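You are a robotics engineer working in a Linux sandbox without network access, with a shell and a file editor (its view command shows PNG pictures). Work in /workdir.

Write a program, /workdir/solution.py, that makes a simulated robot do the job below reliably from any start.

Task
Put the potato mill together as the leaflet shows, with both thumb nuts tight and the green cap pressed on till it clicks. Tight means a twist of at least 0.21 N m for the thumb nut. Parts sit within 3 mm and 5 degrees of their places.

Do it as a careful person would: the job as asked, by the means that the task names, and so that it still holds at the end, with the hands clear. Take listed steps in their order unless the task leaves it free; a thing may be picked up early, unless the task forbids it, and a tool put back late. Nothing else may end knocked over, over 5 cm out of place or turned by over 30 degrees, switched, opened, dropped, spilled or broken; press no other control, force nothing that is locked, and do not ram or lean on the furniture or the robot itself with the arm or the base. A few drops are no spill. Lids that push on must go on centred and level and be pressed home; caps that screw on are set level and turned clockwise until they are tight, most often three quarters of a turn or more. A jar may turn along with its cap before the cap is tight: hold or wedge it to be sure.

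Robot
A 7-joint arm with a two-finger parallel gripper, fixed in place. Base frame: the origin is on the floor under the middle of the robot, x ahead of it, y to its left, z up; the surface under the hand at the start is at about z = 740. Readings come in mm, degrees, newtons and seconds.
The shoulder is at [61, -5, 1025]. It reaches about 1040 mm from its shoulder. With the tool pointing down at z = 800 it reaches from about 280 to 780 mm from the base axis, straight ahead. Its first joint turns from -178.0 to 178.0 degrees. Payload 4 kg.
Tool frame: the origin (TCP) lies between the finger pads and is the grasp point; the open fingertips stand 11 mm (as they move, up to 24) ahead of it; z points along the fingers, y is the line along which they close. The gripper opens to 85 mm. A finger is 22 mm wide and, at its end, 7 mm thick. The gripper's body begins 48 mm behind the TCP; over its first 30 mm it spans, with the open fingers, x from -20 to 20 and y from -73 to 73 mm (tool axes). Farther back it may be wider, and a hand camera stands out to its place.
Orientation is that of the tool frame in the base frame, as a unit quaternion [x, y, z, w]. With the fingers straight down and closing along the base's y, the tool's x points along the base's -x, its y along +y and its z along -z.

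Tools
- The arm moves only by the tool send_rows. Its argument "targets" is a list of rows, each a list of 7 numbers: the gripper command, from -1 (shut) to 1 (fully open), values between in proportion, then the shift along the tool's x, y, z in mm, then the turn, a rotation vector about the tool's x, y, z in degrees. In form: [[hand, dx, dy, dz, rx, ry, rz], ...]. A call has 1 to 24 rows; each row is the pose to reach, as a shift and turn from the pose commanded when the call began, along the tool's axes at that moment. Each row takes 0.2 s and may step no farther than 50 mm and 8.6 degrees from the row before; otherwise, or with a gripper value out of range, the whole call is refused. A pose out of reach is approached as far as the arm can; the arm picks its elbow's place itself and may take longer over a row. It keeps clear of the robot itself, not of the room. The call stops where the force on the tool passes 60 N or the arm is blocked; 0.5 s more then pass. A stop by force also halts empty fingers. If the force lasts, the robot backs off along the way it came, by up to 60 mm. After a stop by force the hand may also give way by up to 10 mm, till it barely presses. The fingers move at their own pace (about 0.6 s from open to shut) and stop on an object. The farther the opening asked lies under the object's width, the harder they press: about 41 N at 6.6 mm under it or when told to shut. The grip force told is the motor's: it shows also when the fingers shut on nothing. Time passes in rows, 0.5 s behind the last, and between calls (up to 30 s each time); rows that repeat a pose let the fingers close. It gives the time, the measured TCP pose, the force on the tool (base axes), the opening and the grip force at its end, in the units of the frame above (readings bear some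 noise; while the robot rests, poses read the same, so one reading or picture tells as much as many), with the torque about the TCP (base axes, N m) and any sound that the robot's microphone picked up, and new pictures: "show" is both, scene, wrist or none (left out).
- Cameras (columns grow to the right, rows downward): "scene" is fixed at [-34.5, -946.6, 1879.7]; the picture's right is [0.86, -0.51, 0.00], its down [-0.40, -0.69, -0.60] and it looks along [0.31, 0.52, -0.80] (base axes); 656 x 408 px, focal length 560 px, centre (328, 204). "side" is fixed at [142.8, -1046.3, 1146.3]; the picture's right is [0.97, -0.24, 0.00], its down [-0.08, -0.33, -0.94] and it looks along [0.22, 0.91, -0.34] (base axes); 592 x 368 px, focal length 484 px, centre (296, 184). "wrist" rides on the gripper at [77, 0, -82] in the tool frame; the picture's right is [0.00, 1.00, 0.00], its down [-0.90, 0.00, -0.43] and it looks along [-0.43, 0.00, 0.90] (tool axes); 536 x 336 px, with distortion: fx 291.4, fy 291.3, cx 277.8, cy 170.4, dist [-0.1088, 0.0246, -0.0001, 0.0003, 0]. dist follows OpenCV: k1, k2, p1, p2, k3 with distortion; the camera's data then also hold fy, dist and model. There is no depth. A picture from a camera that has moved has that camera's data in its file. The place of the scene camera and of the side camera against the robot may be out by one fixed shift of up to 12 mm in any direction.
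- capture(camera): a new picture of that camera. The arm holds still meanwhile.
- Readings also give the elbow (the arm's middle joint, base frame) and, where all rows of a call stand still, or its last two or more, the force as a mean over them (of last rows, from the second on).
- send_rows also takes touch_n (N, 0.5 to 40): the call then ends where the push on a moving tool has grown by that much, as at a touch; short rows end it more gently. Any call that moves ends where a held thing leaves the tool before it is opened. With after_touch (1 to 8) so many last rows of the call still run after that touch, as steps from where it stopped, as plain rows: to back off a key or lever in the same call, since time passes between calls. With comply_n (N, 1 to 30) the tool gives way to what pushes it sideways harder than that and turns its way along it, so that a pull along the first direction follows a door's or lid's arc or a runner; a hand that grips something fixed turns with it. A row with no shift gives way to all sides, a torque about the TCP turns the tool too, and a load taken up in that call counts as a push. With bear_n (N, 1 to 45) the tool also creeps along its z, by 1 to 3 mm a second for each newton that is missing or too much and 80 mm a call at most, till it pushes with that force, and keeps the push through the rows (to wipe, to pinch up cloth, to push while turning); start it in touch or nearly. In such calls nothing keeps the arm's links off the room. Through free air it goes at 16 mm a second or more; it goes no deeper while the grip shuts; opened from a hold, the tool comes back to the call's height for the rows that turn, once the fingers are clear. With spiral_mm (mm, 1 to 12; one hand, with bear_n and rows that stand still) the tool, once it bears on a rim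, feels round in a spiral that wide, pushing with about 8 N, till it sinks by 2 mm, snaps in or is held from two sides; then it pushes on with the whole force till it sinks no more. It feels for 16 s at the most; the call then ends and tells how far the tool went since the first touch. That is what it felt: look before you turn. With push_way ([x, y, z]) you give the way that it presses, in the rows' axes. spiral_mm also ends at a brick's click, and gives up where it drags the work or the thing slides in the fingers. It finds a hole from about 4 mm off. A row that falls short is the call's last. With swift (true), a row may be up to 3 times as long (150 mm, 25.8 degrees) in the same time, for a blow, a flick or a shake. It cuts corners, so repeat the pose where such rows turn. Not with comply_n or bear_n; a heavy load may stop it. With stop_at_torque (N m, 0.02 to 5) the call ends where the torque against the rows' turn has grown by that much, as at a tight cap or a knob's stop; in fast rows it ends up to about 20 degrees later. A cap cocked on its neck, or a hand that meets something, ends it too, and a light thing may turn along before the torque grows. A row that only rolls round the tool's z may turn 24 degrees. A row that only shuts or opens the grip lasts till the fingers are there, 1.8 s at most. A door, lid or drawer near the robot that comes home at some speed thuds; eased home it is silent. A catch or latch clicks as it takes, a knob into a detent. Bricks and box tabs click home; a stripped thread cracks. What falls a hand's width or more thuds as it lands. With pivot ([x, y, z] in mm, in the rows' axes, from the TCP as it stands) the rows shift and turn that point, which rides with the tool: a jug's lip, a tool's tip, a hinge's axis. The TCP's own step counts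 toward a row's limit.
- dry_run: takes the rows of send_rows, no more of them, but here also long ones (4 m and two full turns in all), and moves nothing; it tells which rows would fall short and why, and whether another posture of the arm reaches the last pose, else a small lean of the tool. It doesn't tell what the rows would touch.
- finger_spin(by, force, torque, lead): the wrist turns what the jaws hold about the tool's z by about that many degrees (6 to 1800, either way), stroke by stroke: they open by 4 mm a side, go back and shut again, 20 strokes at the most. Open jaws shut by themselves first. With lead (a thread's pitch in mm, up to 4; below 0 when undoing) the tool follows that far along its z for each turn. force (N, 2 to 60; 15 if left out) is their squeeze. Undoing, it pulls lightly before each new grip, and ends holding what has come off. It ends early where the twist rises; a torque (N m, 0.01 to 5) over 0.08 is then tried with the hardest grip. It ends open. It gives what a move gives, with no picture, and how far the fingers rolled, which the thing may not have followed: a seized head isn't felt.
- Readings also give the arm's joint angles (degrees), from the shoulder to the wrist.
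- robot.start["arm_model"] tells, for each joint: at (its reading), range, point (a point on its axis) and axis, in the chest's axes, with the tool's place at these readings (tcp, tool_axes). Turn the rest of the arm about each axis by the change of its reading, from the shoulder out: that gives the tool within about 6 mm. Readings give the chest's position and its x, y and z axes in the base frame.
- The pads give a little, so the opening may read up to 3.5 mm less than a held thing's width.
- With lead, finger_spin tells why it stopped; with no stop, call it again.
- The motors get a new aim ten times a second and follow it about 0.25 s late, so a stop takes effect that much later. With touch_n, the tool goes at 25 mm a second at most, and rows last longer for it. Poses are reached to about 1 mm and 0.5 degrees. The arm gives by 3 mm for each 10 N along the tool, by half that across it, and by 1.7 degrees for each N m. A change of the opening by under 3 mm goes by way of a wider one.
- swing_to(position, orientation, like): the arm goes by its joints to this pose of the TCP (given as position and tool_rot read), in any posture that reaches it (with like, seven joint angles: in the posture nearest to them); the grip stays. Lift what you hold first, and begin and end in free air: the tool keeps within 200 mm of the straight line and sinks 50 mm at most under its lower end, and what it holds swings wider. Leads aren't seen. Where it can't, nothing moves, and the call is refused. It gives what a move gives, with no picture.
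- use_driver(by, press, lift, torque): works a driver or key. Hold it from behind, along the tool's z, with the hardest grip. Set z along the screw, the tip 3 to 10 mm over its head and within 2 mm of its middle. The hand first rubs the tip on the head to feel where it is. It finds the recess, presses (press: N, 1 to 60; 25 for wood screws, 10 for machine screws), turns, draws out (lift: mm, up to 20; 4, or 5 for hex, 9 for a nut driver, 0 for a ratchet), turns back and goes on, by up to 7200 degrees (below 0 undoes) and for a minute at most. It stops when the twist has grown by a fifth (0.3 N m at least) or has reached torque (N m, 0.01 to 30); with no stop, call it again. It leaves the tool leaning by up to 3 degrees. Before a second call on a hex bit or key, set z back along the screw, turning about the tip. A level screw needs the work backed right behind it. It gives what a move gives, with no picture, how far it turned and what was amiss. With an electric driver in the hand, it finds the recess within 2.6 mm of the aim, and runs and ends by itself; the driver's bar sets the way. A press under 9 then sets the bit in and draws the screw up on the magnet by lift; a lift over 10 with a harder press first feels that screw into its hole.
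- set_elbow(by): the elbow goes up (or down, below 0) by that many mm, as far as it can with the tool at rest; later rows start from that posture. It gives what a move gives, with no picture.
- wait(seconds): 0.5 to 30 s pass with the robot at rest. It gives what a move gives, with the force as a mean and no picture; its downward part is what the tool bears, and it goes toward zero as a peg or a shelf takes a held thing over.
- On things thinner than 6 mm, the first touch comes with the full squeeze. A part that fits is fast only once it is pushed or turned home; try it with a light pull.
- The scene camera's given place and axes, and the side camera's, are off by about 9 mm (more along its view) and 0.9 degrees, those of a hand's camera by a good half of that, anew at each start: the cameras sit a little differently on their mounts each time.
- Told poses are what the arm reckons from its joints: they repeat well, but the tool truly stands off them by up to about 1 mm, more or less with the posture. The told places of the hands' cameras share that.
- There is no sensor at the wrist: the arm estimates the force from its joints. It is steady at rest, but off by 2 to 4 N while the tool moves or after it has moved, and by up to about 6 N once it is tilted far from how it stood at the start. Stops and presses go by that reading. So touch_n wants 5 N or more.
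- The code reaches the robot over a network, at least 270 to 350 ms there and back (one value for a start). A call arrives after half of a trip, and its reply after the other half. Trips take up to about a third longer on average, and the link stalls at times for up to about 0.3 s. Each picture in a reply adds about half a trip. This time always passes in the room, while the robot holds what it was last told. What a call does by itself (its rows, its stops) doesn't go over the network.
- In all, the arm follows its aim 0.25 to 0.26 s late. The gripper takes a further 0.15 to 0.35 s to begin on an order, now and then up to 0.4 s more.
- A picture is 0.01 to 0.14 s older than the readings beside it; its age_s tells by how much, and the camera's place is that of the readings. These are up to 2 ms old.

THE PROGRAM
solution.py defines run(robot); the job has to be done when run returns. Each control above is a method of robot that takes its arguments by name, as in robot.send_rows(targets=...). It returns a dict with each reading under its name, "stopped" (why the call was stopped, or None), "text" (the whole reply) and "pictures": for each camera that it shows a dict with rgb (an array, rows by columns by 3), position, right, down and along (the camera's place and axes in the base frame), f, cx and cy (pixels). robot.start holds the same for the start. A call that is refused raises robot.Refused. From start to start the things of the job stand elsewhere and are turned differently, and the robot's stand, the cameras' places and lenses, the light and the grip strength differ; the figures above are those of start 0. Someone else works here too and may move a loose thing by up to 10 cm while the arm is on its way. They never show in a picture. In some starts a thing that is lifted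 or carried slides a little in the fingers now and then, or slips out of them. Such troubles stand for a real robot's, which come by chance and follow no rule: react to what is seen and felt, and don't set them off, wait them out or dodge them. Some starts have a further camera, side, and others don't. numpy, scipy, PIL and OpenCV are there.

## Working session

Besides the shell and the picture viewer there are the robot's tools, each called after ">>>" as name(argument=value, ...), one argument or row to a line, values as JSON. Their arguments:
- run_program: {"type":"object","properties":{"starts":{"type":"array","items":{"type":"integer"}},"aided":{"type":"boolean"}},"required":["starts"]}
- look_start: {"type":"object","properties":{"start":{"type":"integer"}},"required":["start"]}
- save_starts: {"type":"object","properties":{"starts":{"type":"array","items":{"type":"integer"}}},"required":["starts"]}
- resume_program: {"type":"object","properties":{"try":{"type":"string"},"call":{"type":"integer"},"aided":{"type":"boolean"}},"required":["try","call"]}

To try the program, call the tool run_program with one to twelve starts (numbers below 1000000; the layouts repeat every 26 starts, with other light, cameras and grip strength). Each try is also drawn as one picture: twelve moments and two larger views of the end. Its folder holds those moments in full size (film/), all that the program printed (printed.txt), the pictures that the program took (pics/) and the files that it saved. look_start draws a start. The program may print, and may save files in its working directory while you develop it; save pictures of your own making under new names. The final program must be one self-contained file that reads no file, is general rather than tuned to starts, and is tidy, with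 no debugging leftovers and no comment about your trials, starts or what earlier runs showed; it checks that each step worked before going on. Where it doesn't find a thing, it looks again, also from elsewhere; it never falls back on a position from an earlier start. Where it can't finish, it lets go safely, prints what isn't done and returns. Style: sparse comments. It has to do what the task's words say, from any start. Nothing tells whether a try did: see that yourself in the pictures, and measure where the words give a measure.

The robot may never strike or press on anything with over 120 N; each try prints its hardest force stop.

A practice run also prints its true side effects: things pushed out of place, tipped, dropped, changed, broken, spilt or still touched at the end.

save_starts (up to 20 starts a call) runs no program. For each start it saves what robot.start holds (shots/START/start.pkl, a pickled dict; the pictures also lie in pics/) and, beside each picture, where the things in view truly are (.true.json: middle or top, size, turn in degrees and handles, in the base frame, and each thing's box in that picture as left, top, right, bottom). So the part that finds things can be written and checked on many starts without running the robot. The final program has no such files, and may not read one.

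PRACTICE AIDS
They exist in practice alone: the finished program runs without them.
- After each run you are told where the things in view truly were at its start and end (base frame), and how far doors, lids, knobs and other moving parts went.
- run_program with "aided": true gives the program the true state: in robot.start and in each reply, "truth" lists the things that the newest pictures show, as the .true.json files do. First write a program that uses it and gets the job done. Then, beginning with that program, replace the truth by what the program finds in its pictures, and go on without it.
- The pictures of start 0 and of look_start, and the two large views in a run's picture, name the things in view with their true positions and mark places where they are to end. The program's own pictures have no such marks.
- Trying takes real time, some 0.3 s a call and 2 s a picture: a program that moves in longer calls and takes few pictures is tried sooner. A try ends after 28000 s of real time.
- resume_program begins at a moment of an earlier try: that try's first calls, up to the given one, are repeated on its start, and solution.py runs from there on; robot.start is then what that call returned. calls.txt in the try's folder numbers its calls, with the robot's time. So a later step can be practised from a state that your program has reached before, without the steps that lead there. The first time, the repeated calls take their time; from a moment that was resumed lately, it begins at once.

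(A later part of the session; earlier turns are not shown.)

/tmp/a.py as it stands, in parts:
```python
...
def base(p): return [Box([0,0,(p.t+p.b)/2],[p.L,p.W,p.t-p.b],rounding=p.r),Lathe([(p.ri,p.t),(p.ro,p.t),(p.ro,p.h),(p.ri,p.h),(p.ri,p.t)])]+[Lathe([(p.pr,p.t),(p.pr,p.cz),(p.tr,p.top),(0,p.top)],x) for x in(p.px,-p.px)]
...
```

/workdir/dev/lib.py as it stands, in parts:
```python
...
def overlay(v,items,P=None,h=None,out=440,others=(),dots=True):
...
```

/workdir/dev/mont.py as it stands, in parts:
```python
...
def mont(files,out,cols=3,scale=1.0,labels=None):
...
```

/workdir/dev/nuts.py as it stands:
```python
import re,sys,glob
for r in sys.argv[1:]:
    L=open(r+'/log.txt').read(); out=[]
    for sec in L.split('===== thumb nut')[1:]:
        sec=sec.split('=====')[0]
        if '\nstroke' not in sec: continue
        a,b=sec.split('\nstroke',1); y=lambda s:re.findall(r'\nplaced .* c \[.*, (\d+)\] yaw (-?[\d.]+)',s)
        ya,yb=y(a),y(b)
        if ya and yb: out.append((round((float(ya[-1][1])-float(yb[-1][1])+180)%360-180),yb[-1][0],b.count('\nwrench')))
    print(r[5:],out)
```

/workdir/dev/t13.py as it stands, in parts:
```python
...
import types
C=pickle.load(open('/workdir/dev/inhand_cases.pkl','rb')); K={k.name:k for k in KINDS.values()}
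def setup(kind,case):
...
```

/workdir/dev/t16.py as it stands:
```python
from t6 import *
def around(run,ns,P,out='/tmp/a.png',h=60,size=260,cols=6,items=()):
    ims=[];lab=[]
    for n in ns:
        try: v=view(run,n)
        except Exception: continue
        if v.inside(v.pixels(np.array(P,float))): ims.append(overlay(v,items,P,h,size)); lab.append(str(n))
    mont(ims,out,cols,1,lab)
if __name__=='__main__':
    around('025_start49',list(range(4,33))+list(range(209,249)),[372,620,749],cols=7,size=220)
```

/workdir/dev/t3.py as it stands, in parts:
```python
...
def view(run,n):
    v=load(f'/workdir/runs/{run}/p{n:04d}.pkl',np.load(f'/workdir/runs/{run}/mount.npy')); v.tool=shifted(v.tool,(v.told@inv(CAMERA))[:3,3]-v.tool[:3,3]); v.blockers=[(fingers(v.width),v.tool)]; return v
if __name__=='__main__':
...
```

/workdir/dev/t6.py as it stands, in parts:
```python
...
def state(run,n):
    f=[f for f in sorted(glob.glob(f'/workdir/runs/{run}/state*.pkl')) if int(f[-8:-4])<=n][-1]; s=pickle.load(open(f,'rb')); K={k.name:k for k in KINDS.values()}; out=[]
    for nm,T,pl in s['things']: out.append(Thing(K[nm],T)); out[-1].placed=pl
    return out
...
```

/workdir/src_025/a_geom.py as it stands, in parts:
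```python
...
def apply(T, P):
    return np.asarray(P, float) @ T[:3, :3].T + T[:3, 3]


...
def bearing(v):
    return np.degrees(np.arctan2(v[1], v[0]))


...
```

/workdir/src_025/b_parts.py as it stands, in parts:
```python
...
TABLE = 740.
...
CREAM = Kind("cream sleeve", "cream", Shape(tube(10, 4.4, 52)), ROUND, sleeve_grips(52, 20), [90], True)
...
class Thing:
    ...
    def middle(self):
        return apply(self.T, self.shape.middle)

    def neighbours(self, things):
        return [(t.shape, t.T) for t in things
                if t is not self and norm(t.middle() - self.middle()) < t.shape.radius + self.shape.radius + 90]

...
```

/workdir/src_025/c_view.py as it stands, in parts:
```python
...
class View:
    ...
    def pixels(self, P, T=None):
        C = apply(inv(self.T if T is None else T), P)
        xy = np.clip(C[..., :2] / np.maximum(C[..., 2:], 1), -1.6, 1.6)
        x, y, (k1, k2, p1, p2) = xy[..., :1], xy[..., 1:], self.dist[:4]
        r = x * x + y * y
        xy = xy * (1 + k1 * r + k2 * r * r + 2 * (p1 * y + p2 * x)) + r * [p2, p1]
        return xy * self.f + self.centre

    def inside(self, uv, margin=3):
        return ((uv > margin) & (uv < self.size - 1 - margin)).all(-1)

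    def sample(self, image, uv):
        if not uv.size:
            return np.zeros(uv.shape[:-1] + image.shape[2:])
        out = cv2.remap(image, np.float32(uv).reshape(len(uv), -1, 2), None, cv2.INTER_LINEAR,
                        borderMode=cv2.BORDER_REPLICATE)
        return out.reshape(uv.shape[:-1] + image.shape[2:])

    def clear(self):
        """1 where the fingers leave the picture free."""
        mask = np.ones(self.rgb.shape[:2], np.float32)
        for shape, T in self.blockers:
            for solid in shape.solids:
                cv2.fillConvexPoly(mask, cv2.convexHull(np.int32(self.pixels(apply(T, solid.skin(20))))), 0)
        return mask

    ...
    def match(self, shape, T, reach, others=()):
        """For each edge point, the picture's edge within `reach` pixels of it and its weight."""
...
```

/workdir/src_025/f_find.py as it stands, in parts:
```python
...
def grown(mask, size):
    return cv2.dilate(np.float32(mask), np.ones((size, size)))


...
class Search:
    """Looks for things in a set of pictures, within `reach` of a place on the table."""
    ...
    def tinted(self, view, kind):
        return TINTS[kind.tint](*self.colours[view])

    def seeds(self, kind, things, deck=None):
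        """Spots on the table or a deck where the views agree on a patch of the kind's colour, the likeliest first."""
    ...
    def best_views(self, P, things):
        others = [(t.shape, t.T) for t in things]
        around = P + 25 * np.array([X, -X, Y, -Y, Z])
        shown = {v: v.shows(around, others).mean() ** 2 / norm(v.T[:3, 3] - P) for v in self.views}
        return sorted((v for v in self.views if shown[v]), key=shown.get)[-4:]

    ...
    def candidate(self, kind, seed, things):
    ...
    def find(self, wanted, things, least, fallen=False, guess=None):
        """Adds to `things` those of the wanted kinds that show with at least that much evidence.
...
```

View /tmp/a.png

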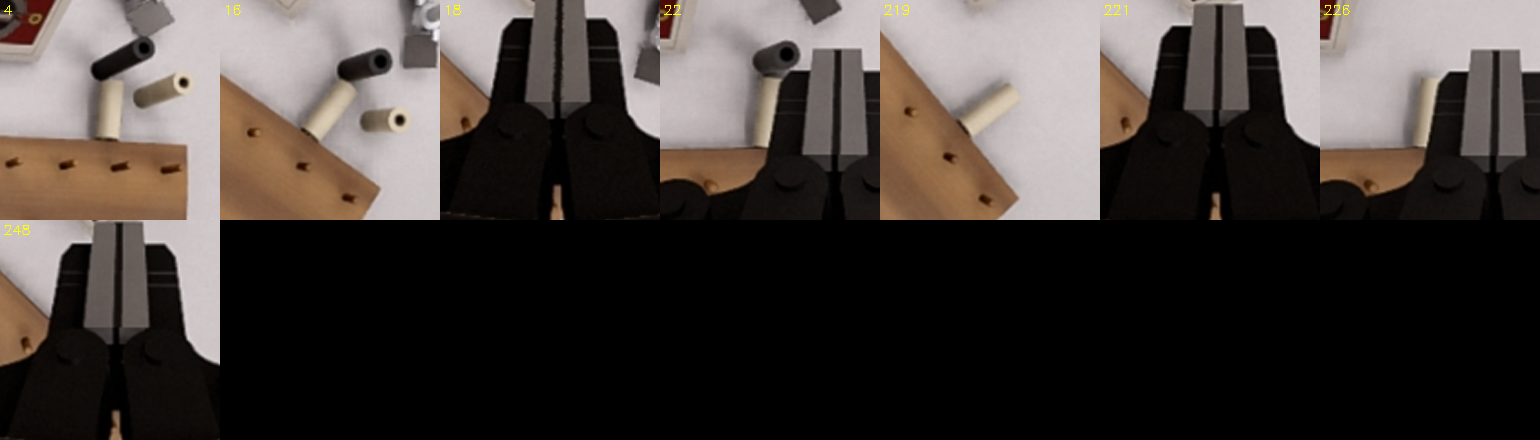

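```bash
cd /workdir; export OMP_NUM_THREADS=1 OPENBLAS_NUM_THREADS=1; cat > /tmp/t.py <<'E'
import sys; sys.path.insert(0,'/workdir/dev')
from t16 import *
run='025_start49'
for ns,st in ((range(4,33),49),(range(209,224),205),(range(226,249),205)):
    V=[view(run,n) for n in ns if glob.glob(f'/workdir/runs/{run}/p{n:04d}.pkl')]
    things=state(run,st); base=things[0]
    S=Search(V,base.middle(),660)
    sd=S.seeds(CREAM,things); print(len(V),sd[:6].round())
    P=np.array([372,620,749.])
    for v in V:
        uv=v.pixels(P)
        if v.inside(uv): print('  ',uv.round(),S.colours[v][:,int(uv[1]),int(uv[0])].round(2),v.clear()[int(uv[1]),int(uv[0])],v.T[:3,3].round())
    print(len(S.best_views(P,things)))
    c=S.candidate(CREAM,P*[1,1,0]+TABLE*Z,things); print(c[:2],c[2].middle())
    print(S.find([CREAM],list(things),5),[(round(f[0],1),round(f[1],2),f[2].middle().round()) for f in S.found][:6])
E
python /tmp/t.py
```

```text
15 [[396. 555. 740.]
 [369. 630. 740.]
 [348. 558. 740.]
 [366. 609. 740.]
 [267. 501. 740.]
 [435. 555. 740.]]
   [467.  96.] [-0.01  0.03  0.12] 1.0 [  62.  490. 1211.]
   [319. 109.] [-0.02  0.04  0.12] 1.0 [ 240.  505. 1172.]
   [269. 268.] [-1.07  0.04  0.01] 0.0 [ 181.  638. 1172.]
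   [238. 239.] [-0.08  0.04  0.13] 0.0 [ 256.  622. 1163.]
4
(np.float64(3.6043945312499996), np.float64(0.5414855498120301)) [373.57818635 618.05200363 749.65925826]
[<lib.Kind object at 0x7f3e1615f750>] [(np.float64(-2.4), np.float64(0.33), array([404., 561., 750.])), (np.float64(-11.0), np.float64(0.24), array([373., 574., 776.])), (np.float64(-9.5), np.float64(0.11), array([-213.,  399.,  753.])), (np.float64(3.9), np.float64(0.53), array([374., 618., 750.])), (np.float64(-11.3), np.float64(0.24), array([372., 573., 776.])), (np.float64(-9.2), np.float64(0.15), array([360., 584., 750.]))]
8 [[267. 501. 740.]
 [300. 564. 740.]
 [369. 627. 740.]
 [369. 609. 740.]
 [399. 555. 740.]
 [258. 570. 740.]]
   [333. 121.] [-0.01  0.03  0.12] 1.0 [ 241.  503. 1172.]
   [270. 264.] [-0.78  0.03  0.04] 0.0 [ 185.  635. 1172.]
1
(np.float64(6.799999999999999), np.float64(0.6491228070175439)) [370.25385288 618.40169675 749.65925826]
[] [(np.float64(0.8), np.float64(0.46), array([277., 503., 750.])), (np.float64(-13.1), np.float64(0.06), array([-57., 531., 784.])), (np.float64(-5.6), np.float64(0.32), array([276., 502., 760.])), (np.float64(-0.3), np.float64(0.32), array([ -3., 511., 770.])), (np.float64(7.2), np.float64(0.58), array([276., 573., 750.])), (np.float64(-3.5), np.float64(0.0), array([-41., 516., 784.]))]
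10 [[267. 501. 740.]
 [258. 567. 740.]
 [408. 495. 740.]
 [342. 495. 740.]
 [432. 495. 740.]
 [396. 555. 740.]]
   [239. 239.] [-0.08  0.03  0.12] 0.0 [ 257.  622. 1162.]
   [270. 265.] [-1.02  0.03  0.03] 0.0 [ 183.  636. 1172.]
2
(np.float64(4.7), np.float64(0.6381578947368421)) [374.65631969 617.70873281 749.65925826]
[<lib.Kind object at 0x7f3e1615f750>] [(np.float64(3.0), np.float64(0.55), array([277., 503., 750.])), (np.float64(0.0), np.float64(0.0), array([ 35., 521., 767.])), (np.float64(-6.2), np.float64(0.32), array([275., 501., 760.])), (np.float64(0.3), np.float64(0.17), array([ 33., 521., 770.])), (np.float64(-0.5), np.float64(0.4), array([277., 573., 750.])), (np.float64(-1.8), np.float64(0.17), array([ 71., 501., 767.]))]
```

```bash
cd /workdir; export OMP_NUM_THREADS=1 OPENBLAS_NUM_THREADS=1; cat >> dev/t16.py <<'E'
def judged(S,thing,views,things,h=32,out=380):
    ims=[]
    for v in views:
        P,n,uv,w=v.match(thing.shape,thing.T,2,thing.neighbours(things)); px=v.pixels(apply(thing.T,P))
        near=abs(((px-uv)*n).sum(1))<1.1; tint=v.sample(grown(S.tinted(v,thing.kind),7),uv)
        im=overlay(v,[],thing.middle(),h,out); u=v.pixels(thing.middle()); s=out/2/h
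        for p,a,b,c in zip(px,near,w,tint):
            q=(p-u)*s+out/2; cv2.circle(im,(int(q[0]),int(q[1])),2,(0,0,255) if b==0 else (255,0,0) if not a else (0,255,255) if c<.5 else (0,200,0),-1)
        ims.append(im)
    return ims
E
sed -i '/^if __name__/,/^    around(/d' dev/t16.py
cat > /tmp/t.py <<'E'
import sys; sys.path.insert(0,'/workdir/dev')
from t16 import *
run='025_start49'; ims=[]
for ns,st in ((range(4,33),49),(range(209,249),205)):
    V=[view(run,n) for n in ns if glob.glob(f'/workdir/runs/{run}/p{n:04d}.pkl')]
    things=state(run,st); base=things[0]
    S=Search(V,base.middle(),660); P=np.array([372,620,749.])
    c=S.candidate(CREAM,P*[1,1,0]+TABLE*Z,things); print(c[:2],c[2].middle(),bearing(c[2].T[:3,2]))
    ims+=judged(S,c[2],S.best_views(P+5*Z,things),things)
print([t for t in V[5].truth if 'cream' in t['name']])
mont(ims,'/tmp/a.png',4)
E
python /tmp/t.py
```

```text
(np.float64(3.6043945312499996), np.float64(0.5414855498120301)) [373.57818635 618.05200363 749.65925826] 79.37783792770655
(np.float64(5.795833333333332), np.float64(0.6200842696629213)) [374.36926964 617.73894915 749.65925826] 79.56236786219924
[{'name': 'cream sleeve', 'centre': [-42.0, 518.0, 852.0], 'size': [20.0, 20.0, 52.0], 'yaw': -171.0, 'tilt': 0, 'foot_top_z': [826.0, 878.0]}, {'name': 'cream sleeve', 'centre': [372.0, 620.0, 749.0], 'size': [20.0, 20.0, 52.0], 'yaw': 174.0, 'tilt': 90, 'foot_top_z': [736.0, 762.0]}]
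```

View /tmp/a.png

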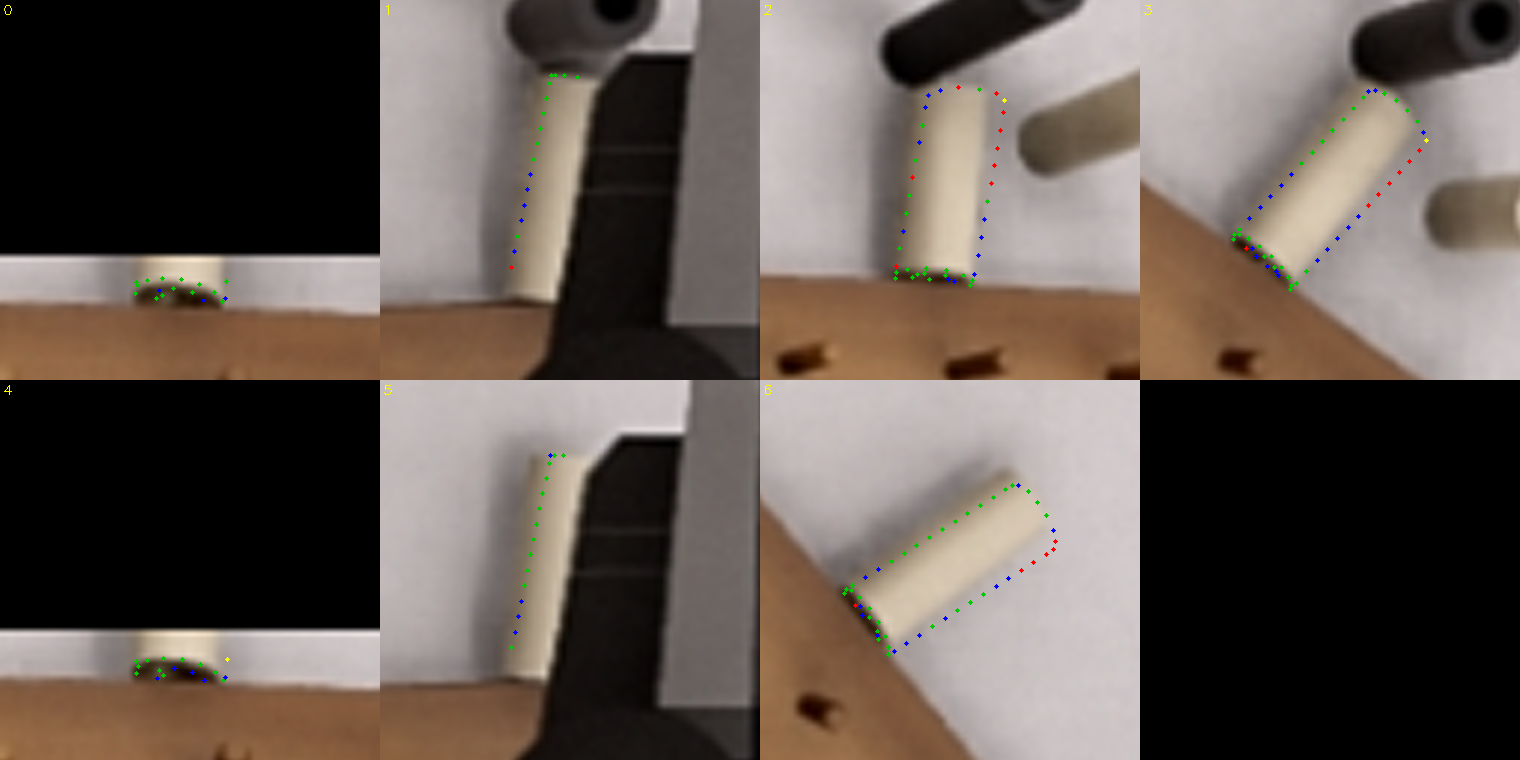

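```bash
cd /workdir; export OMP_NUM_THREADS=1 OPENBLAS_NUM_THREADS=1; grep -v '^  #' runs/025_start4/log.txt | cut -c1-170 | grep -v '^base now\|^mate\|^width\|^wrench' | awk '/===== thumb nut/{p=1} p' ; echo ---- 7;  grep -v '^  #' runs/025_start7/log.txt | cut -c1-170 | grep -v '^base now\|^mate\|^width' | awk '/===== brass/{p=1} p'; echo --- 8;  grep -v '^  #' runs/025_start8/log.txt | cut -c1-170 | grep -v '^base now\|^mate' | awk '/===== sieve/{p=1} p' | head -24; echo --- 15;  grep -v '^  #' runs/025_start15/log.txt | cut -c1-170 | grep -v '^base now\|^width' | awk '/===== spindle/{p=1} p' | grep -v "^in hand" | head -44
```

```text
===== thumb nut 318 685
plan [('thumb nut', 0, 4)] 0
pick thumb nut lean 0.0 cost 3.67 support 0.84 moved 0.46 TRUE-est [1.3, -1.4, -0.5] c [609, 63, 747] yaw -124.0/-150 tilt 0/0.0
TROUBLE it slipped out of the fingers
found thumb nut [33.05, 0.89] TRUE-est [0.8, -1.5, -0.5] c [608, 63, 747] yaw -139.0/0 tilt 0/0.0
found thumb nut [29.71, 0.88] TRUE-est [0.8, -1.8, -0.5] c [608, 63, 747] yaw -139.0/0 tilt 0/0.0
plan [('thumb nut', 0, 4)] 0
pick thumb nut lean 0.0 cost 3.68 support 0.81 moved 0.59 TRUE-est [0.6, -1.2, -0.5] c [608, 63, 747] yaw -139.0/-150 tilt 0/0.0
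DROP thumb nut 7 10
TROUBLE it slipped out of the fingers
found thumb nut [32.25, 0.85] TRUE-est [1.1, -0.9, -0.4] c [447, 251, 765] yaw -61.0/0 tilt 0/0.0
found thumb nut [28.42, 0.86] TRUE-est [1.3, -1.2, -0.4] c [447, 251, 765] yaw -61.0/0 tilt 0/0.0
plan [('thumb nut', -12, 4)] 0
pick thumb nut lean -12.0 cost 3.98 support 0.87 moved 0.59 TRUE-est [0.7, -2.0, -0.5] c [503, -39, 747] yaw -53.0/-120 tilt 0/0.0
TROUBLE it slipped out of the fingers
found thumb nut [27.42, 0.8] TRUE-est [1.4, -1.5, -0.5] c [548, -70, 747] yaw -172.0/0 tilt 180/180.0
found thumb nut [10.75, 0.8] TRUE-est [3.4, -1.8, -0.5] c [548, -70, 747] yaw -172.0/0 tilt 180/0.0
plan [('thumb nut', -12, 4)] 0
pick thumb nut lean -12.0 cost 4.02 support 0.49 moved 2.7 TRUE-est [0.7, -1.7, -0.5] c [548, -70, 747] yaw -172.0/-120 tilt 180/0.0
in hand 0.42 0.7 shift [1.17, 0.3, 4.47] turn [-0.01, -0.16, 0.0] TRUE-est [1.2, -1.5, 5.1] c [350, 371, 931] yaw -121.0/-69 tilt 180/0.6
in hand 0.71 0.71 shift [0.02, 0.0, -0.04] turn [-0.01, -0.15, 0.0] TRUE-est [1.5, -1.7, 4.7] c [343, 391, 926] yaw -120.0/-68 tilt 180/0.4
down left -0.87 rise 12.0 [-0.54, 0.29] [-0.1, 1.3, -0.1]
placed 0.3 [-0.41, 0.92, 0.0] TRUE-est [0.9, -0.9, -6.8] c [342, 392, 897] yaw -118.0/-69 tilt 180/0.2
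TROUBLE it does not show in its place
seated? [-0.24, -0.32, -0.78] 0.49
perched? 37.24 0.84 TRUE-est [1.1, -0.5, 4.6] c [342, 392, 897] yaw -118.0/-69 tilt 180/1.4
plan [('thumb nut', -12, 7)] 0
pick thumb nut lean -12.0 cost 7.01 support 0.86 moved 0.8 TRUE-est [1.7, -1.1, 4.6] c [342, 392, 897] yaw -118.0/-54 tilt 180/1.4
in hand 0.68 0.68 shift [-0.06, 0.38, -0.2] turn [0.04, -0.11, -0.01] TRUE-est [1.3, -1.1, 5.2] c [351, 371, 936] yaw -133.0/-68 tilt 179/0.4
in hand 0.67 0.67 shift [-0.06, -0.04, -0.15] turn [0.02, -0.13, -0.0] TRUE-est [1.4, -1.9, 5.0] c [343, 390, 926] yaw -133.0/-69 tilt 178/0.3
down left 0.48 rise 12.0 [-0.31, 0.65] [0.2, 0.4, -0.7]
placed 0.45 [0.07, 1.06, 0.0] TRUE-est [1.4, -2.4, -6.8] c [343, 391, 897] yaw -134.0/-69 tilt 180/0.2
===== thumb nut 433 939
plan [('thumb nut', -36, 17)] 0
pick thumb nut lean -36.0 cost 17.1 support 0.83 moved 1.94 TRUE-est [1.1, -2.6, -0.4] c [447, 251, 765] yaw -61.0/105 tilt 0/0.0
DROP thumb nut 2 5
TROUBLE it slipped out of the fingers
seated? [0.11, 0.54, 0.19] 0.0
perched? -21.83 -0.06 TRUE-est [-150.1, 99.6, 15.4] c [343, 391, 897] yaw -134.0/153 tilt 180/157.7
found thumb nut [24.1, 0.78] TRUE-est [1.3, -0.9, -0.5] c [344, 267, 747] yaw -6.0/0 tilt 180/180.0
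found thumb nut [32.69, 0.86] TRUE-est [1.6, -1.1, -0.5] c [344, 267, 747] yaw -6.0/0 tilt 180/180.0
plan [('thumb nut', -126, 40), ('thumb nut', -48, 20)] 0
pick thumb nut lean -126 cost 39.9 support 0.77 moved 0.23 TRUE-est [1.8, -1.1, -0.5] c [344, 267, 747] yaw -6.0/0 tilt 180/180.0
in hand 0.72 0.72 shift [-0.22, -0.13, -0.05] turn [-0.0, 0.04, -0.0] TRUE-est [0.5, -1.5, -0.8] c [163, 487, 789] yaw -60.0/-12 tilt 90/90.2
plan [('thumb nut', -48, 17)] 0
pick thumb nut lean -48.0 cost 17.43 support 0.85 moved 1.92 TRUE-est [1.8, -0.1, 0.4] c [162, 487, 755] yaw -62.0/118 tilt 90/90.0
TROUBLE it slipped out of the fingers
found thumb nut [25.6, 0.82] TRUE-est [1.0, -0.5, -0.6] c [192, 488, 754] yaw -141.0/-139 tilt 90/90.0
found thumb nut [22.9, 0.83] TRUE-est [1.6, -0.6, -0.6] c [192, 488, 754] yaw -141.0/-141 tilt 90/90.0
plan [('thumb nut', 90, 12), ('thumb nut', -48, 10)] 0
pick thumb nut lean 90 cost 12.04 support 0.87 moved 0.89 TRUE-est [0.9, -1.1, -0.6] c [192, 488, 754] yaw -141.0/-96 tilt 90/90.0
in hand 0.78 0.78 shift [-0.12, 0.35, -0.07] turn [-0.0, 0.05, 0.02] TRUE-est [1.1, -1.1, -0.8] c [163, 487, 789] yaw 88.0/9 tilt 90/90.1
plan [('thumb nut', -48, 10)] 0
pick thumb nut lean -48.0 cost 10.46 support 0.8 moved 1.38 TRUE-est [0.5, -2.0, -0.6] c [162, 488, 754] yaw 88.0/-92 tilt 90/90.0
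TROUBLE the grip missed it
found thumb nut [28.08, 0.86] TRUE-est [1.9, -1.2, 0.4] c [83, 509, 755] yaw 158.0/160 tilt 90/90.0
found thumb nut [25.48, 0.81] TRUE-est [1.9, -1.5, 0.4] c [83, 509, 755] yaw 158.0/160 tilt 90/90.0
plan [('thumb nut', 90, 4), ('thumb nut', 48, 15)] 0
pick thumb nut lean 90 cost 4.13 support 0.83 moved 0.43 TRUE-est [1.8, -1.2, 0.4] c [83, 509, 755] yaw 158.0/-21 tilt 90/90.0
in hand 0.79 0.79 shift [-0.3, 0.36, -0.39] turn [0.0, 0.06, 0.04] TRUE-est [1.1, -0.7, -0.3] c [163, 487, 790] yaw 88.0/173 tilt 89/89.7
plan [('thumb nut', 48, 15)] 0
pick thumb nut lean 48.0 cost 14.55 support 0.84 moved 2.77 TRUE-est [2.7, -1.0, 0.4] c [163, 485, 755] yaw 88.0/90 tilt 90/90.0
TROUBLE it slipped out of the fingers
found thumb nut [26.28, 0.81] TRUE-est [1.5, -1.5, 4.5] c [183, 475, 747] yaw 20.0/-0 tilt 180/1.4
found thumb nut [31.01, 0.89] TRUE-est [1.7, -1.1, 4.5] c [183, 475, 747] yaw 20.0/-0 tilt 180/1.4
found thumb nut [30.79, 0.88] TRUE-est [1.7, -1.2, 4.5] c [183, 475, 747] yaw 20.0/-0 tilt 180/1.4
FAILED no grip was found for it 599 1366
real 1971.53 cpu 271.3 sim 1377.8
---- 7
===== brass collar 198 408
plan [('brass collar', -12, 6)] 0
pick brass collar lean -12.0 cost 6.01 support 0.85 moved 0.68 TRUE-est [-2.9, -1.7, 0.0] c [725, -79, 752] yaw 134.0/-105 tilt 0/0.0
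DROP brass collar 7 10
TROUBLE it slipped out of the fingers
found brass collar [17.03, 0.8] TRUE-est [-1.4, -0.5, -0.2] c [652, 264, 751] yaw -49.0/132 tilt 90/90.0
found brass collar [18.66, 0.74] TRUE-est [-1.4, -0.7, -0.2] c [652, 264, 751] yaw -49.0/130 tilt 90/90.0
found brass collar [18.53, 0.74] TRUE-est [-1.3, -0.8, -0.2] c [652, 264, 751] yaw -49.0/131 tilt 90/90.0
FAILED no grip was found for it 235 509
real 1120.68 cpu 208.59 sim 541.0
--- 8
===== sieve disc 114 250
plan [('sieve disc', 0, 3)] 0
pick sieve disc lean 0.0 cost 3.23 support 0.8 moved 0.69 TRUE-est [1.3, -0.7, -0.5] c [395, 380, 749] yaw 0.0/-150 tilt 0/0.0
width 20.4 22
DROP sieve disc 4 7
TROUBLE it slipped out of the fingers
seated? [-1.07, 0.28, -0.41] 0.53
perched? 9.5 0.51 TRUE-est [29.7, -187.2, -77.5] c [207, 358, 753] yaw -13.0/-88 tilt 159/0.9
found sieve disc [15.94, 0.7] TRUE-est [-20.2, -5.1, -22.6] c [207, 358, 753] yaw -13.0/11 tilt 159/38.1
found sieve disc [46.36, 0.81] TRUE-est [-2.3, 4.8, -14.7] c [207, 358, 753] yaw -13.0/6 tilt 159/24.7
plan [('sieve disc', 0, 4)] 0
pick sieve disc lean 0.0 cost 4.41 support 0.58 moved 0.38 TRUE-est [-2.5, 5.0, -14.7] c [207, 358, 753] yaw -13.0/-138 tilt 159/24.7
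width 0.0 22
TROUBLE the grip missed it
found sieve disc [43.34, 0.74] TRUE-est [-1.9, 6.1, -18.1] c [207, 358, 753] yaw -13.0/6 tilt 159/20.6
found spindle [63.74, 0.78] TRUE-est [1.4, 0.2, 1.1] c [262, 362, 753] yaw 166.0/-14 tilt 103/104.3
found sieve disc [49.02, 0.78] TRUE-est [-2.3, 5.5, -18.1] c [207, 358, 753] yaw -13.0/11 tilt 159/20.6
found spindle [78.49, 0.83] TRUE-est [1.5, -0.0, 1.1] c [262, 362, 753] yaw 166.0/-14 tilt 103/104.3
plan [('sieve disc', 0, 7)] 0
pick sieve disc lean 0.0 cost 6.76 support 0.51 moved 1.05 TRUE-est [-1.7, 4.6, -18.1] c [207, 358, 753] yaw -13.0/166 tilt 159/20.6
width 0.0 22
TROUBLE the grip missed it
found sieve disc [39.03, 0.72] TRUE-est [-1.8, 5.3, -14.1] c [207, 358, 753] yaw -13.0/8 tilt 159/24.0
found sieve disc [55.72, 0.84] TRUE-est [-2.3, 4.7, -14.1] c [207, 358, 753] yaw -13.0/19 tilt 159/24.0
--- 15
===== spindle 194 399
plan [('spindle', 36, 9)] 0
pick spindle lean 36.0 cost 9.2 support 0.89 moved 1.33 TRUE-est [-0.8, -2.3, 0.5] c [507, 741, 788] yaw 70.0/-110 tilt 0/0.0
DROP spindle 4 7
TROUBLE it slipped out of the fingers
seated? [-0.31, 0.31, 0.46] 0.67
===== cream sleeve 213 437
plan [('cream sleeve', 0, 3)] 0
pick cream sleeve lean 0.0 cost 2.51 support 0.85 moved 0.2 TRUE-est [-1.4, -1.6, 0.0] c [377, 461, 766] yaw -65.0/-120 tilt 0/0.0
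mate [145, 137] [-0.02, 0.08, 0.11] [-0.03, -0.06, 0.09] TRUE-est [-0.8, -1.8, 0.2] c [189, 545, 821] yaw 90.0/90 tilt 0/0.1
mate [253, 242] [-0.16, -0.12, 0.08] [-0.01, -0.04, -0.04] TRUE-est [-0.6, -1.7, 0.2] c [189, 545, 821] yaw 90.0/90 tilt 0/0.1
down left 0.3 rise 76.0 [-0.26, -0.39] [-1.0, 0.1, 0.6]
placed 0.92 [0.01, 0.02, 0.0] TRUE-est [-0.9, -1.5, -0.0] c [189, 639, 852] yaw -49.0/-105 tilt 0/0.1
===== cream sleeve 234 476
plan [('cream sleeve', -12, 4)] 0
pick cream sleeve lean -12.0 cost 3.61 support 0.89 moved 0.75 TRUE-est [-0.9, -1.2, 0.0] c [320, 487, 766] yaw -92.0/-165 tilt 0/0.0
mate [98, 87] [0.17, 0.12, 0.11] [0.02, 0.0, -0.06] TRUE-est [-0.7, -1.8, 0.0] c [189, 545, 821] yaw 90.0/90 tilt 0/0.1
mate [153, 138] [-0.08, 0.19, -0.02] [0.04, -0.04, -0.01] TRUE-est [-0.6, -1.9, 0.1] c [189, 545, 821] yaw 90.0/90 tilt 0/0.2
down left 0.4 rise 76.0 [0.1, -0.11] [-0.7, 0.1, 2.3]
placed 0.9 [0.18, -0.64, 0.0] TRUE-est [-1.3, -2.2, 0.3] c [188, 450, 852] yaw -35.0/-105 tilt 0/0.2
===== brass collar 256 516
plan [('brass collar', -24, 6)] 0
pick brass collar lean -24.0 cost 5.92 support 0.94 moved 1.13 TRUE-est [-1.6, -1.1, 0.0] c [309, 658, 752] yaw -47.0/150 tilt 0/0.0
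mate [333, 156] [0.75, 0.11, 0.0] [0.87, -0.47, -0.84] TRUE-est [46.0, 169.5, -94.9] c [236, 716, 778] yaw -8.0/-91 tilt 40/1.2
mate [705, 350] [0.32, 0.08, 0.0] [0.33, -0.51, -0.65] TRUE-est [46.1, 169.7, -94.9] c [236, 716, 778] yaw -8.0/-92 tilt 40/1.7
down left 0.31 rise 67.16 [-0.06, 0.54] [-0.2, -0.1, -1.6]
placed 0.41 [-0.45, 0.65, 0.0] TRUE-est [0.3, -3.7, -12.2] c [190, 544, 853] yaw 102.0/-60 tilt 0/0.2
TROUBLE it does not show in its place
seated? [0.17, -0.1, -0.34] 0.55
perched? 14.35 0.64 TRUE-est [-0.6, -2.2, -7.5] c [190, 544, 853] yaw 102.0/-60 tilt 0/2.5
found cap [17.4, 0.79] TRUE-est [-0.6, -1.7, 0.0] c [-4, 536, 749] yaw -108.0/0 tilt 0/0.0
found cap [22.0, 0.87] TRUE-est [-0.3, -1.9, 0.0] c [-4, 536, 749] yaw -108.0/0 tilt 0/0.0
FAILED it was not found 382 806
real 1273.07 cpu 128.02 sim 809.7
```

```bash
cd /workdir; export OMP_NUM_THREADS=1 OPENBLAS_NUM_THREADS=1; cat > /tmp/t.py <<'E'
import sys; sys.path.insert(0,'/workdir/dev')
from t16 import *
around('025_start30',range(334,372),[606,-74,747],h=30,size=220,cols=7)
E
python /tmp/t.py; sed -n '/TROUBLE it slipped/,$p' runs/025_start30/log.txt | tail -120 | grep -v "send_rows\|swing" | cut -c1-100 | awk '/#33[0-9]/{p=1} p' | head -40
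```

```text
  #331 capture wrist
base now [0.0, 0.0, 0.0] TRUE-est [-2.2, 1.4, 0.4] c [415, 333, 821] yaw -38.0/141 tilt 0/0.1
found thumb nut [14.5, 0.86] TRUE-est [1.5, -2.1, -0.5] c [606, -74, 747] yaw -176.0/0 tilt 180/0.0
base now [0.0, 0.0, 0.0] TRUE-est [-2.2, 1.4, 0.4] c [415, 333, 821] yaw -38.0/141 tilt 0/0.1
  #335 capture wrist
  #337 capture wrist
  #339 capture wrist
  #341 capture wrist
  #343 capture wrist
  #345 capture wrist
  #347 capture wrist
  #349 capture wrist
base now [-1.52, 0.38, 0.0] TRUE-est [-0.6, 1.1, 0.4] c [415, 333, 821] yaw -38.0/142 tilt 0/0.1
found cap [16.55, 0.88] TRUE-est [-0.3, 0.6, 0.0] c [360, 533, 749] yaw 63.0/0 tilt 0/0.0
found thumb nut [12.48, 0.87] TRUE-est [1.7, -2.3, -0.5] c [606, -74, 747] yaw -176.0/0 tilt 180/0.0
  #352 capture wrist
  #354 capture wrist
  #356 capture wrist
  #358 capture wrist
base now [0.0, 0.0, 0.0] TRUE-est [-0.6, 1.1, 0.4] c [415, 333, 821] yaw -38.0/142 tilt 0/0.1
found cap [20.38, 0.86] TRUE-est [-0.6, 0.5, 0.0] c [360, 533, 749] yaw 63.0/0 tilt 0/0.0
base now [0.0, 0.0, 0.0] TRUE-est [-0.6, 1.1, 0.4] c [415, 333, 821] yaw -38.0/142 tilt 0/0.1
  #362 capture wrist
  #364 capture wrist
  #366 capture wrist
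  #368 capture wrist
  #370 capture wrist
  #372 capture wrist
  #374 capture wrist
  #376 capture wrist
  #378 capture wrist
  #380 capture wrist
base now [0.13, 0.21, 0.0] TRUE-est [-0.8, 0.9, 0.4] c [415, 333, 821] yaw -38.0/142 tilt 0/0.1
found thumb nut [22.58, 0.89] TRUE-est [1.9, -2.0, -0.5] c [606, -74, 747] yaw -176.0/0 tilt 180/0.0
base now [0.0, 0.0, 0.0] TRUE-est [-0.8, 0.9, 0.4] c [415, 333, 821] yaw -38.0/142 tilt 0/0.1
  #384 capture wrist
  #386 capture wrist
  #388 capture wrist
  #390 capture wrist
  #392 capture wrist
```

View /tmp/a.png

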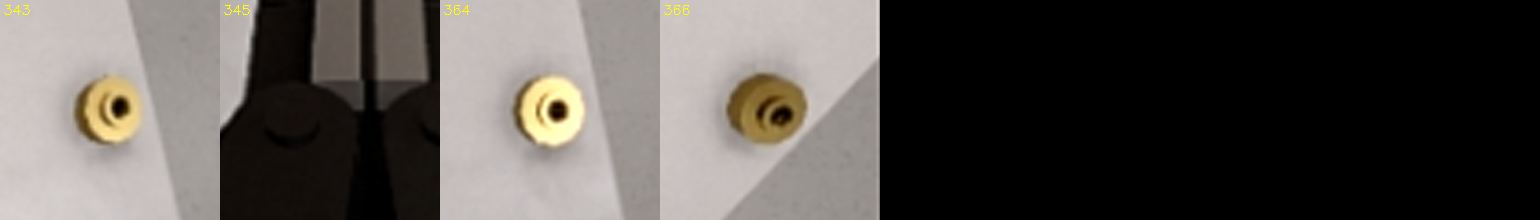

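```bash
cd /workdir; export OMP_NUM_THREADS=1 OPENBLAS_NUM_THREADS=1; awk '/placed 0.45/{p=1} /===== thumb nut 433/{exit} p' runs/025_start4/log.txt | grep -v '^  #' | cut -c1-160; python dev/nuts.py 2>&1 | tail -14; ls runs/025_start4 | grep -v "^p0\|^state"; echo; awk '/pick thumb nut lean -48.0 cost 17.43/{p=1} p' runs/025_start4/log.txt | head -9 | cut -c1-260; awk '/pick thumb nut lean -48.0 cost 10.46/{p=1} p' runs/025_start4/log.txt | head -7 | cut -c1-260; awk '/pick thumb nut lean 48.0 cost 14.55/{p=1} p' runs/025_start4/log.txt | head -9 | cut -c1-260
```

```text
placed 0.45 [0.07, 1.06, 0.0] TRUE-est [1.4, -2.4, -6.8] c [343, 391, 897] yaw -134.0/-69 tilt 180/0.2
calls.txt
film
film.png
log.txt
mount.npy
pics
printed.txt
solution.py

pick thumb nut lean -48.0 cost 17.43 support 0.85 moved 1.92 TRUE-est [1.8, -0.1, 0.4] c [162, 487, 755] yaw -62.0/118 tilt 90/90.0
  #485 send_rows {'touch_n': 14, 'n': 8, 'to': [0.0, -1.2, -0.5, 30.5, -0.5, 0.3, 0.6]} t 1104.4 p [131.6, 459.3, 793.8] F [1, 0, 1] w 42.7 q [91, 46, -20, 130, -70, -54, -7]  
  #486 send_rows {'touch_n': 9, 'n': 8, 'to': [0.0, 0.1, -0.0, 27.9, 0.2, 0.0, -0.1]} t 1106.8 p [146.4, 472.3, 774.0] F [1, 2, 1] w 42.7 q [89, 50, -18, 128, -65, -54, -9]  
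  #487 send_rows {'n': 1, 'to': [-1.0, 0.0, 0.0, 0.0, 0.0, 0.0, 0.0]} t 1108.9 p [146.0, 472.6, 776.1] F [0, 1, 4] w 25.9 q [89, 49, -18, 128, -66, -54, -9]  
width 25.9 29
  #488 send_rows {'n': 5, 'to': [-1.0, 22.7, -9.1, -25.1, 0.0, 0.0, 0.0]} t 1110.2 p [146.0, 472.5, 783.8] F [1, 1, -1] w 0.0 q [89, 48, -18, 128, -67, -53, -7] stopped in row 3: the held thing left the tool; the commanded pose is now the measured one 
TROUBLE it slipped out of the fingers
  #489 send_rows {'n': 1, 'to': [-1.0, 0.0, 0.0, 0.0, 0.0, 0.0, 0.0]} t 1111.1 p [146.0, 472.3, 783.4] F [1, 1, -1] w 0.0 q [89, 48, -18, 128, -67, -53, -7]  
  #490 send_rows {'n': 5, 'to': [-1.0, 72.8, -29.0, -81.0, 0.0, 0.0, 0.0]} t 1113.0 p [146.3, 471.4, 897.2] F [1, 0, -2] w 0.0 q [87, 28, -19, 126, -88, -46, 19]  
pick thumb nut lean -48.0 cost 10.46 support 0.8 moved 1.38 TRUE-est [0.5, -2.0, -0.6] c [162, 488, 754] yaw 88.0/-92 tilt 90/90.0
  #528 send_rows {'touch_n': 14, 'n': 8, 'to': [0.0, 0.1, 1.3, 31.1, -0.3, -0.1, 0.0]} t 1204.2 p [200.8, 498.2, 793.4] F [-1, 0, 0] w 43.2 q [56, 68, -3, 55, -26, 92, 121]  
  #529 send_rows {'touch_n': 9, 'n': 9, 'to': [0.0, -0.2, -0.2, 28.2, -0.2, 0.1, 0.0]} t 1206.7 p [181.4, 492.8, 773.3] F [0, 0, 0] w 43.2 q [57, 67, -4, 60, -26, 86, 123]  
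  #530 send_rows {'n': 1, 'to': [-1.0, 0.0, 0.0, 0.0, 0.0, 0.0, 0.0]} t 1208.5 p [181.5, 492.8, 773.3] F [-1, 0, 0] w 0.0 q [57, 67, -4, 60, -26, 86, 123]  
width 0.0 29
  #531 send_rows {'n': 1, 'to': [0.0, 0.0, 0.0, 0.0, 0.0, 0.0, 0.0]} t 1210.1 p [181.6, 492.9, 773.4] F [-1, 0, -1] w 43.7 q [57, 67, -4, 60, -26, 86, 123]  
  #532 send_rows {'n': 4, 'to': [0.0, 0.0, -0.0, -20.0, 0.0, 0.0, 0.0]} t 1211.7 p [195.7, 496.2, 787.5] F [-2, -1, -1] w 43.7 q [56, 67, -4, 57, -26, 89, 122]  
pick thumb nut lean 48.0 cost 14.55 support 0.84 moved 2.77 TRUE-est [2.7, -1.0, 0.4] c [163, 485, 755] yaw 88.0/90 tilt 90/90.0
  #570 send_rows {'touch_n': 14, 'n': 8, 'to': [0.0, -0.5, 1.1, 32.9, -0.9, 0.5, -1.0]} t 1289.4 p [198.7, 494.4, 794.1] F [0, -1, 0] w 43.7 q [58, 68, -1, 55, -27, 93, -57]  
  #571 send_rows {'touch_n': 9, 'n': 8, 'to': [0.0, 0.6, -0.7, 27.9, 0.3, -0.1, -0.2]} t 1291.7 p [181.4, 489.5, 772.9] F [-1, -1, 0] w 43.7 q [58, 68, -2, 60, -27, 88, -56]  
  #572 send_rows {'n': 1, 'to': [-1.0, 0.0, 0.0, 0.0, 0.0, 0.0, 0.0]} t 1293.8 p [181.8, 489.8, 773.4] F [-1, -1, 0] w 29.3 q [58, 68, -2, 60, -27, 88, -56]  
width 29.3 29
  #573 send_rows {'n': 5, 'to': [-1.0, -22.6, 9.0, -25.1, 0.0, 0.0, 0.0]} t 1295.6 p [180.7, 489.7, 807.9] F [-2, 0, -1] w 29.3 q [58, 64, -2, 60, -27, 90, -57]  
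  #574 send_rows {'n': 10, 'to': [-1.0, -139.6, 78.9, -146.2, 0.0, 0.0, 0.0]} t 1298.1 p [178.1, 475.8, 937.0] F [-1, -1, 0] w 0.0 q [57, 53, -3, 60, -27, 100, -63] stopped in row 7: the held thing left the tool; the commanded pose is now the measured one 
TROUBLE it slipped out of the fingers
  #575 send_rows {'n': 1, 'to': [-1.0, 0.0, 0.0, 0.0, 0.0, 0.0, 0.0]} t 1299.1 p [177.9, 475.4, 934.9] F [-1, 0, 0] w 0.0 q [57, 53, -3, 60, -27, 100, -62]  
```

```bash
cd /workdir; export OMP_NUM_THREADS=1 OPENBLAS_NUM_THREADS=1; cat dev/slips.py; python dev/slips.py 2>&1 | tail -70 | cut -c1-170
```

```text
import re,sys,glob,pickle,numpy as np
for r in sys.argv[1:]:
    L=open(r+'/log.txt').read().split('\n'); base=None; kind=''; prev=[]; lean=''
    for i,l in enumerate(L):
        if l.startswith('found base') or l.startswith('found black'): pass
        m=re.search(r'^(mate|base now).* c \[(-?\d+), (-?\d+), 821\]',l)
        if m: base=np.array([int(m[2]),int(m[3])])
        if l.startswith('pick '): kind=l[5:].split(' lean')[0]; lean=l.split('lean ')[1].split()[0]; p0=i
        if l.startswith('TROUBLE') or l.startswith('FAILED') or l.startswith('CRASH'):
            c=[x for x in L[:i] if x.startswith('  #') and ' p [' in x][-1]; p=np.array(eval(re.search(r' p (\[.*?\])',c)[1]))
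            print(r[5:],kind,lean,'|',l[:48],'|',c.split()[0],c.split()[1],'z',p[2],'d',None if base is None else int(np.linalg.norm(p[:2]-base)),'t',re.search(r' t (\S+)',c)[1])
```

```bash
cd /workdir; export OMP_NUM_THREADS=1 OPENBLAS_NUM_THREADS=1; python dev/slips.py runs/012_* runs/013_* runs/018_* runs/023_* runs/024_* runs/025_start{47,48,49,50,51,30,38,10} 2>&1 | grep -v "013_start4 \|013_start7 \|013_start8 \|013_start15 " | grep "slipped" | cut -c1-170; ls -d runs/012_* runs/013_* runs/018_* runs/023_* runs/024_* | wc -l
```

```text
012_start12 black sleeve 0.0 | TROUBLE it slipped out of the fingers | #52 swing_to z 985.5 d 72 t 134.2
012_start13 black sleeve 0.0 | TROUBLE it slipped out of the fingers | #48 swing_to z 985.1 d None t 132.1
012_start16 bridge 0.0 | TROUBLE it slipped out of the fingers | #230 send_rows z 944.0 d 160 t 471.0
012_start23 brass collar -12.0 | TROUBLE it slipped out of the fingers | #300 swing_to z 972.4 d 16 t 630.1
013_start12 bowl 0.0 | TROUBLE it slipped out of the fingers | #73 send_rows z 925.1 d 338 t 167.6
013_start2 spindle -114 | TROUBLE it slipped out of the fingers | #302 send_rows z 808.2 d 257 t 628.3
013_start2 spindle -51 | TROUBLE it slipped out of the fingers | #320 send_rows z 803.2 d 279 t 676.9
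018_start11 bridge -36.0 | TROUBLE it slipped out of the fingers | #285 send_rows z 940.5 d 14 t 586.9
018_start17 cream sleeve 0.0 | TROUBLE it slipped out of the fingers | #184 swing_to z 999.2 d 172 t 377.5
018_start19 black sleeve 0.0 | TROUBLE it slipped out of the fingers | #30 swing_to z 982.6 d None t 95.7
018_start2 thumb nut -12.0 | TROUBLE it slipped out of the fingers | #384 send_rows z 894.4 d 393 t 933.7
018_start22 sieve disc 0.0 | TROUBLE it slipped out of the fingers | #118 send_rows z 895.4 d 439 t 250.1
018_start22 crank 36.0 | TROUBLE it slipped out of the fingers | #432 send_rows z 972.5 d 46 t 967.2
018_start25 bowl 0.0 | TROUBLE it slipped out of the fingers | #73 send_rows z 977.4 d 282 t 174.1
023_start34 sieve disc 0.0 | TROUBLE it slipped out of the fingers | #137 send_rows z 805.9 d 270 t 290.9
023_start34 thumb nut 0.0 | TROUBLE it slipped out of the fingers | #411 send_rows z 802.9 d 443 t 935.7
023_start37 bridge -36.0 | TROUBLE it slipped out of the fingers | #269 send_rows z 786.3 d 121 t 562.9
024_start30 hopper -12.0 | TROUBLE it slipped out of the fingers | #96 send_rows z 974.8 d 291 t 215.9
024_start30 cream sleeve 0.0 | TROUBLE it slipped out of the fingers | #188 swing_to z 1003.3 d 38 t 416.8
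024_start30 cream sleeve 45 | TROUBLE it slipped out of the fingers | #268 send_rows z 911.5 d 262 t 591.5
024_start30 cream sleeve 45 | TROUBLE it slipped out of the fingers | #311 send_rows z 987.7 d 135 t 685.1
024_start35 hopper 0.0 | TROUBLE it slipped out of the fingers | #114 send_rows z 833.5 d 234 t 252.1
024_start35 hopper 0.0 | TROUBLE it slipped out of the fingers | #138 send_rows z 835.9 d 235 t 313.3
024_start35 hopper 0.0 | TROUBLE it slipped out of the fingers | #161 send_rows z 833.3 d 237 t 374.1
024_start35 spindle 0.0 | TROUBLE it slipped out of the fingers | #229 send_rows z 965.6 d 422 t 512.2
024_start36 spindle -51 | TROUBLE it slipped out of the fingers | #187 swing_to z 893.8 d 252 t 433.3
024_start38 sieve disc 0.0 | TROUBLE it slipped out of the fingers | #131 send_rows z 895.4 d 221 t 287.2
024_start38 thumb nut -12.0 | TROUBLE it slipped out of the fingers | #292 swing_to z 952.3 d 111 t 565.6
025_start50 brass collar -12.0 | TROUBLE it slipped out of the fingers | #204 send_rows z 804.8 d 314 t 421.3
025_start30 sieve disc 0.0 | TROUBLE it slipped out of the fingers | #116 send_rows z 808.1 d 218 t 259.3
025_start30 thumb nut 0.0 | TROUBLE it slipped out of the fingers | #328 send_rows z 940.5 d 380 t 731.8
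54
```

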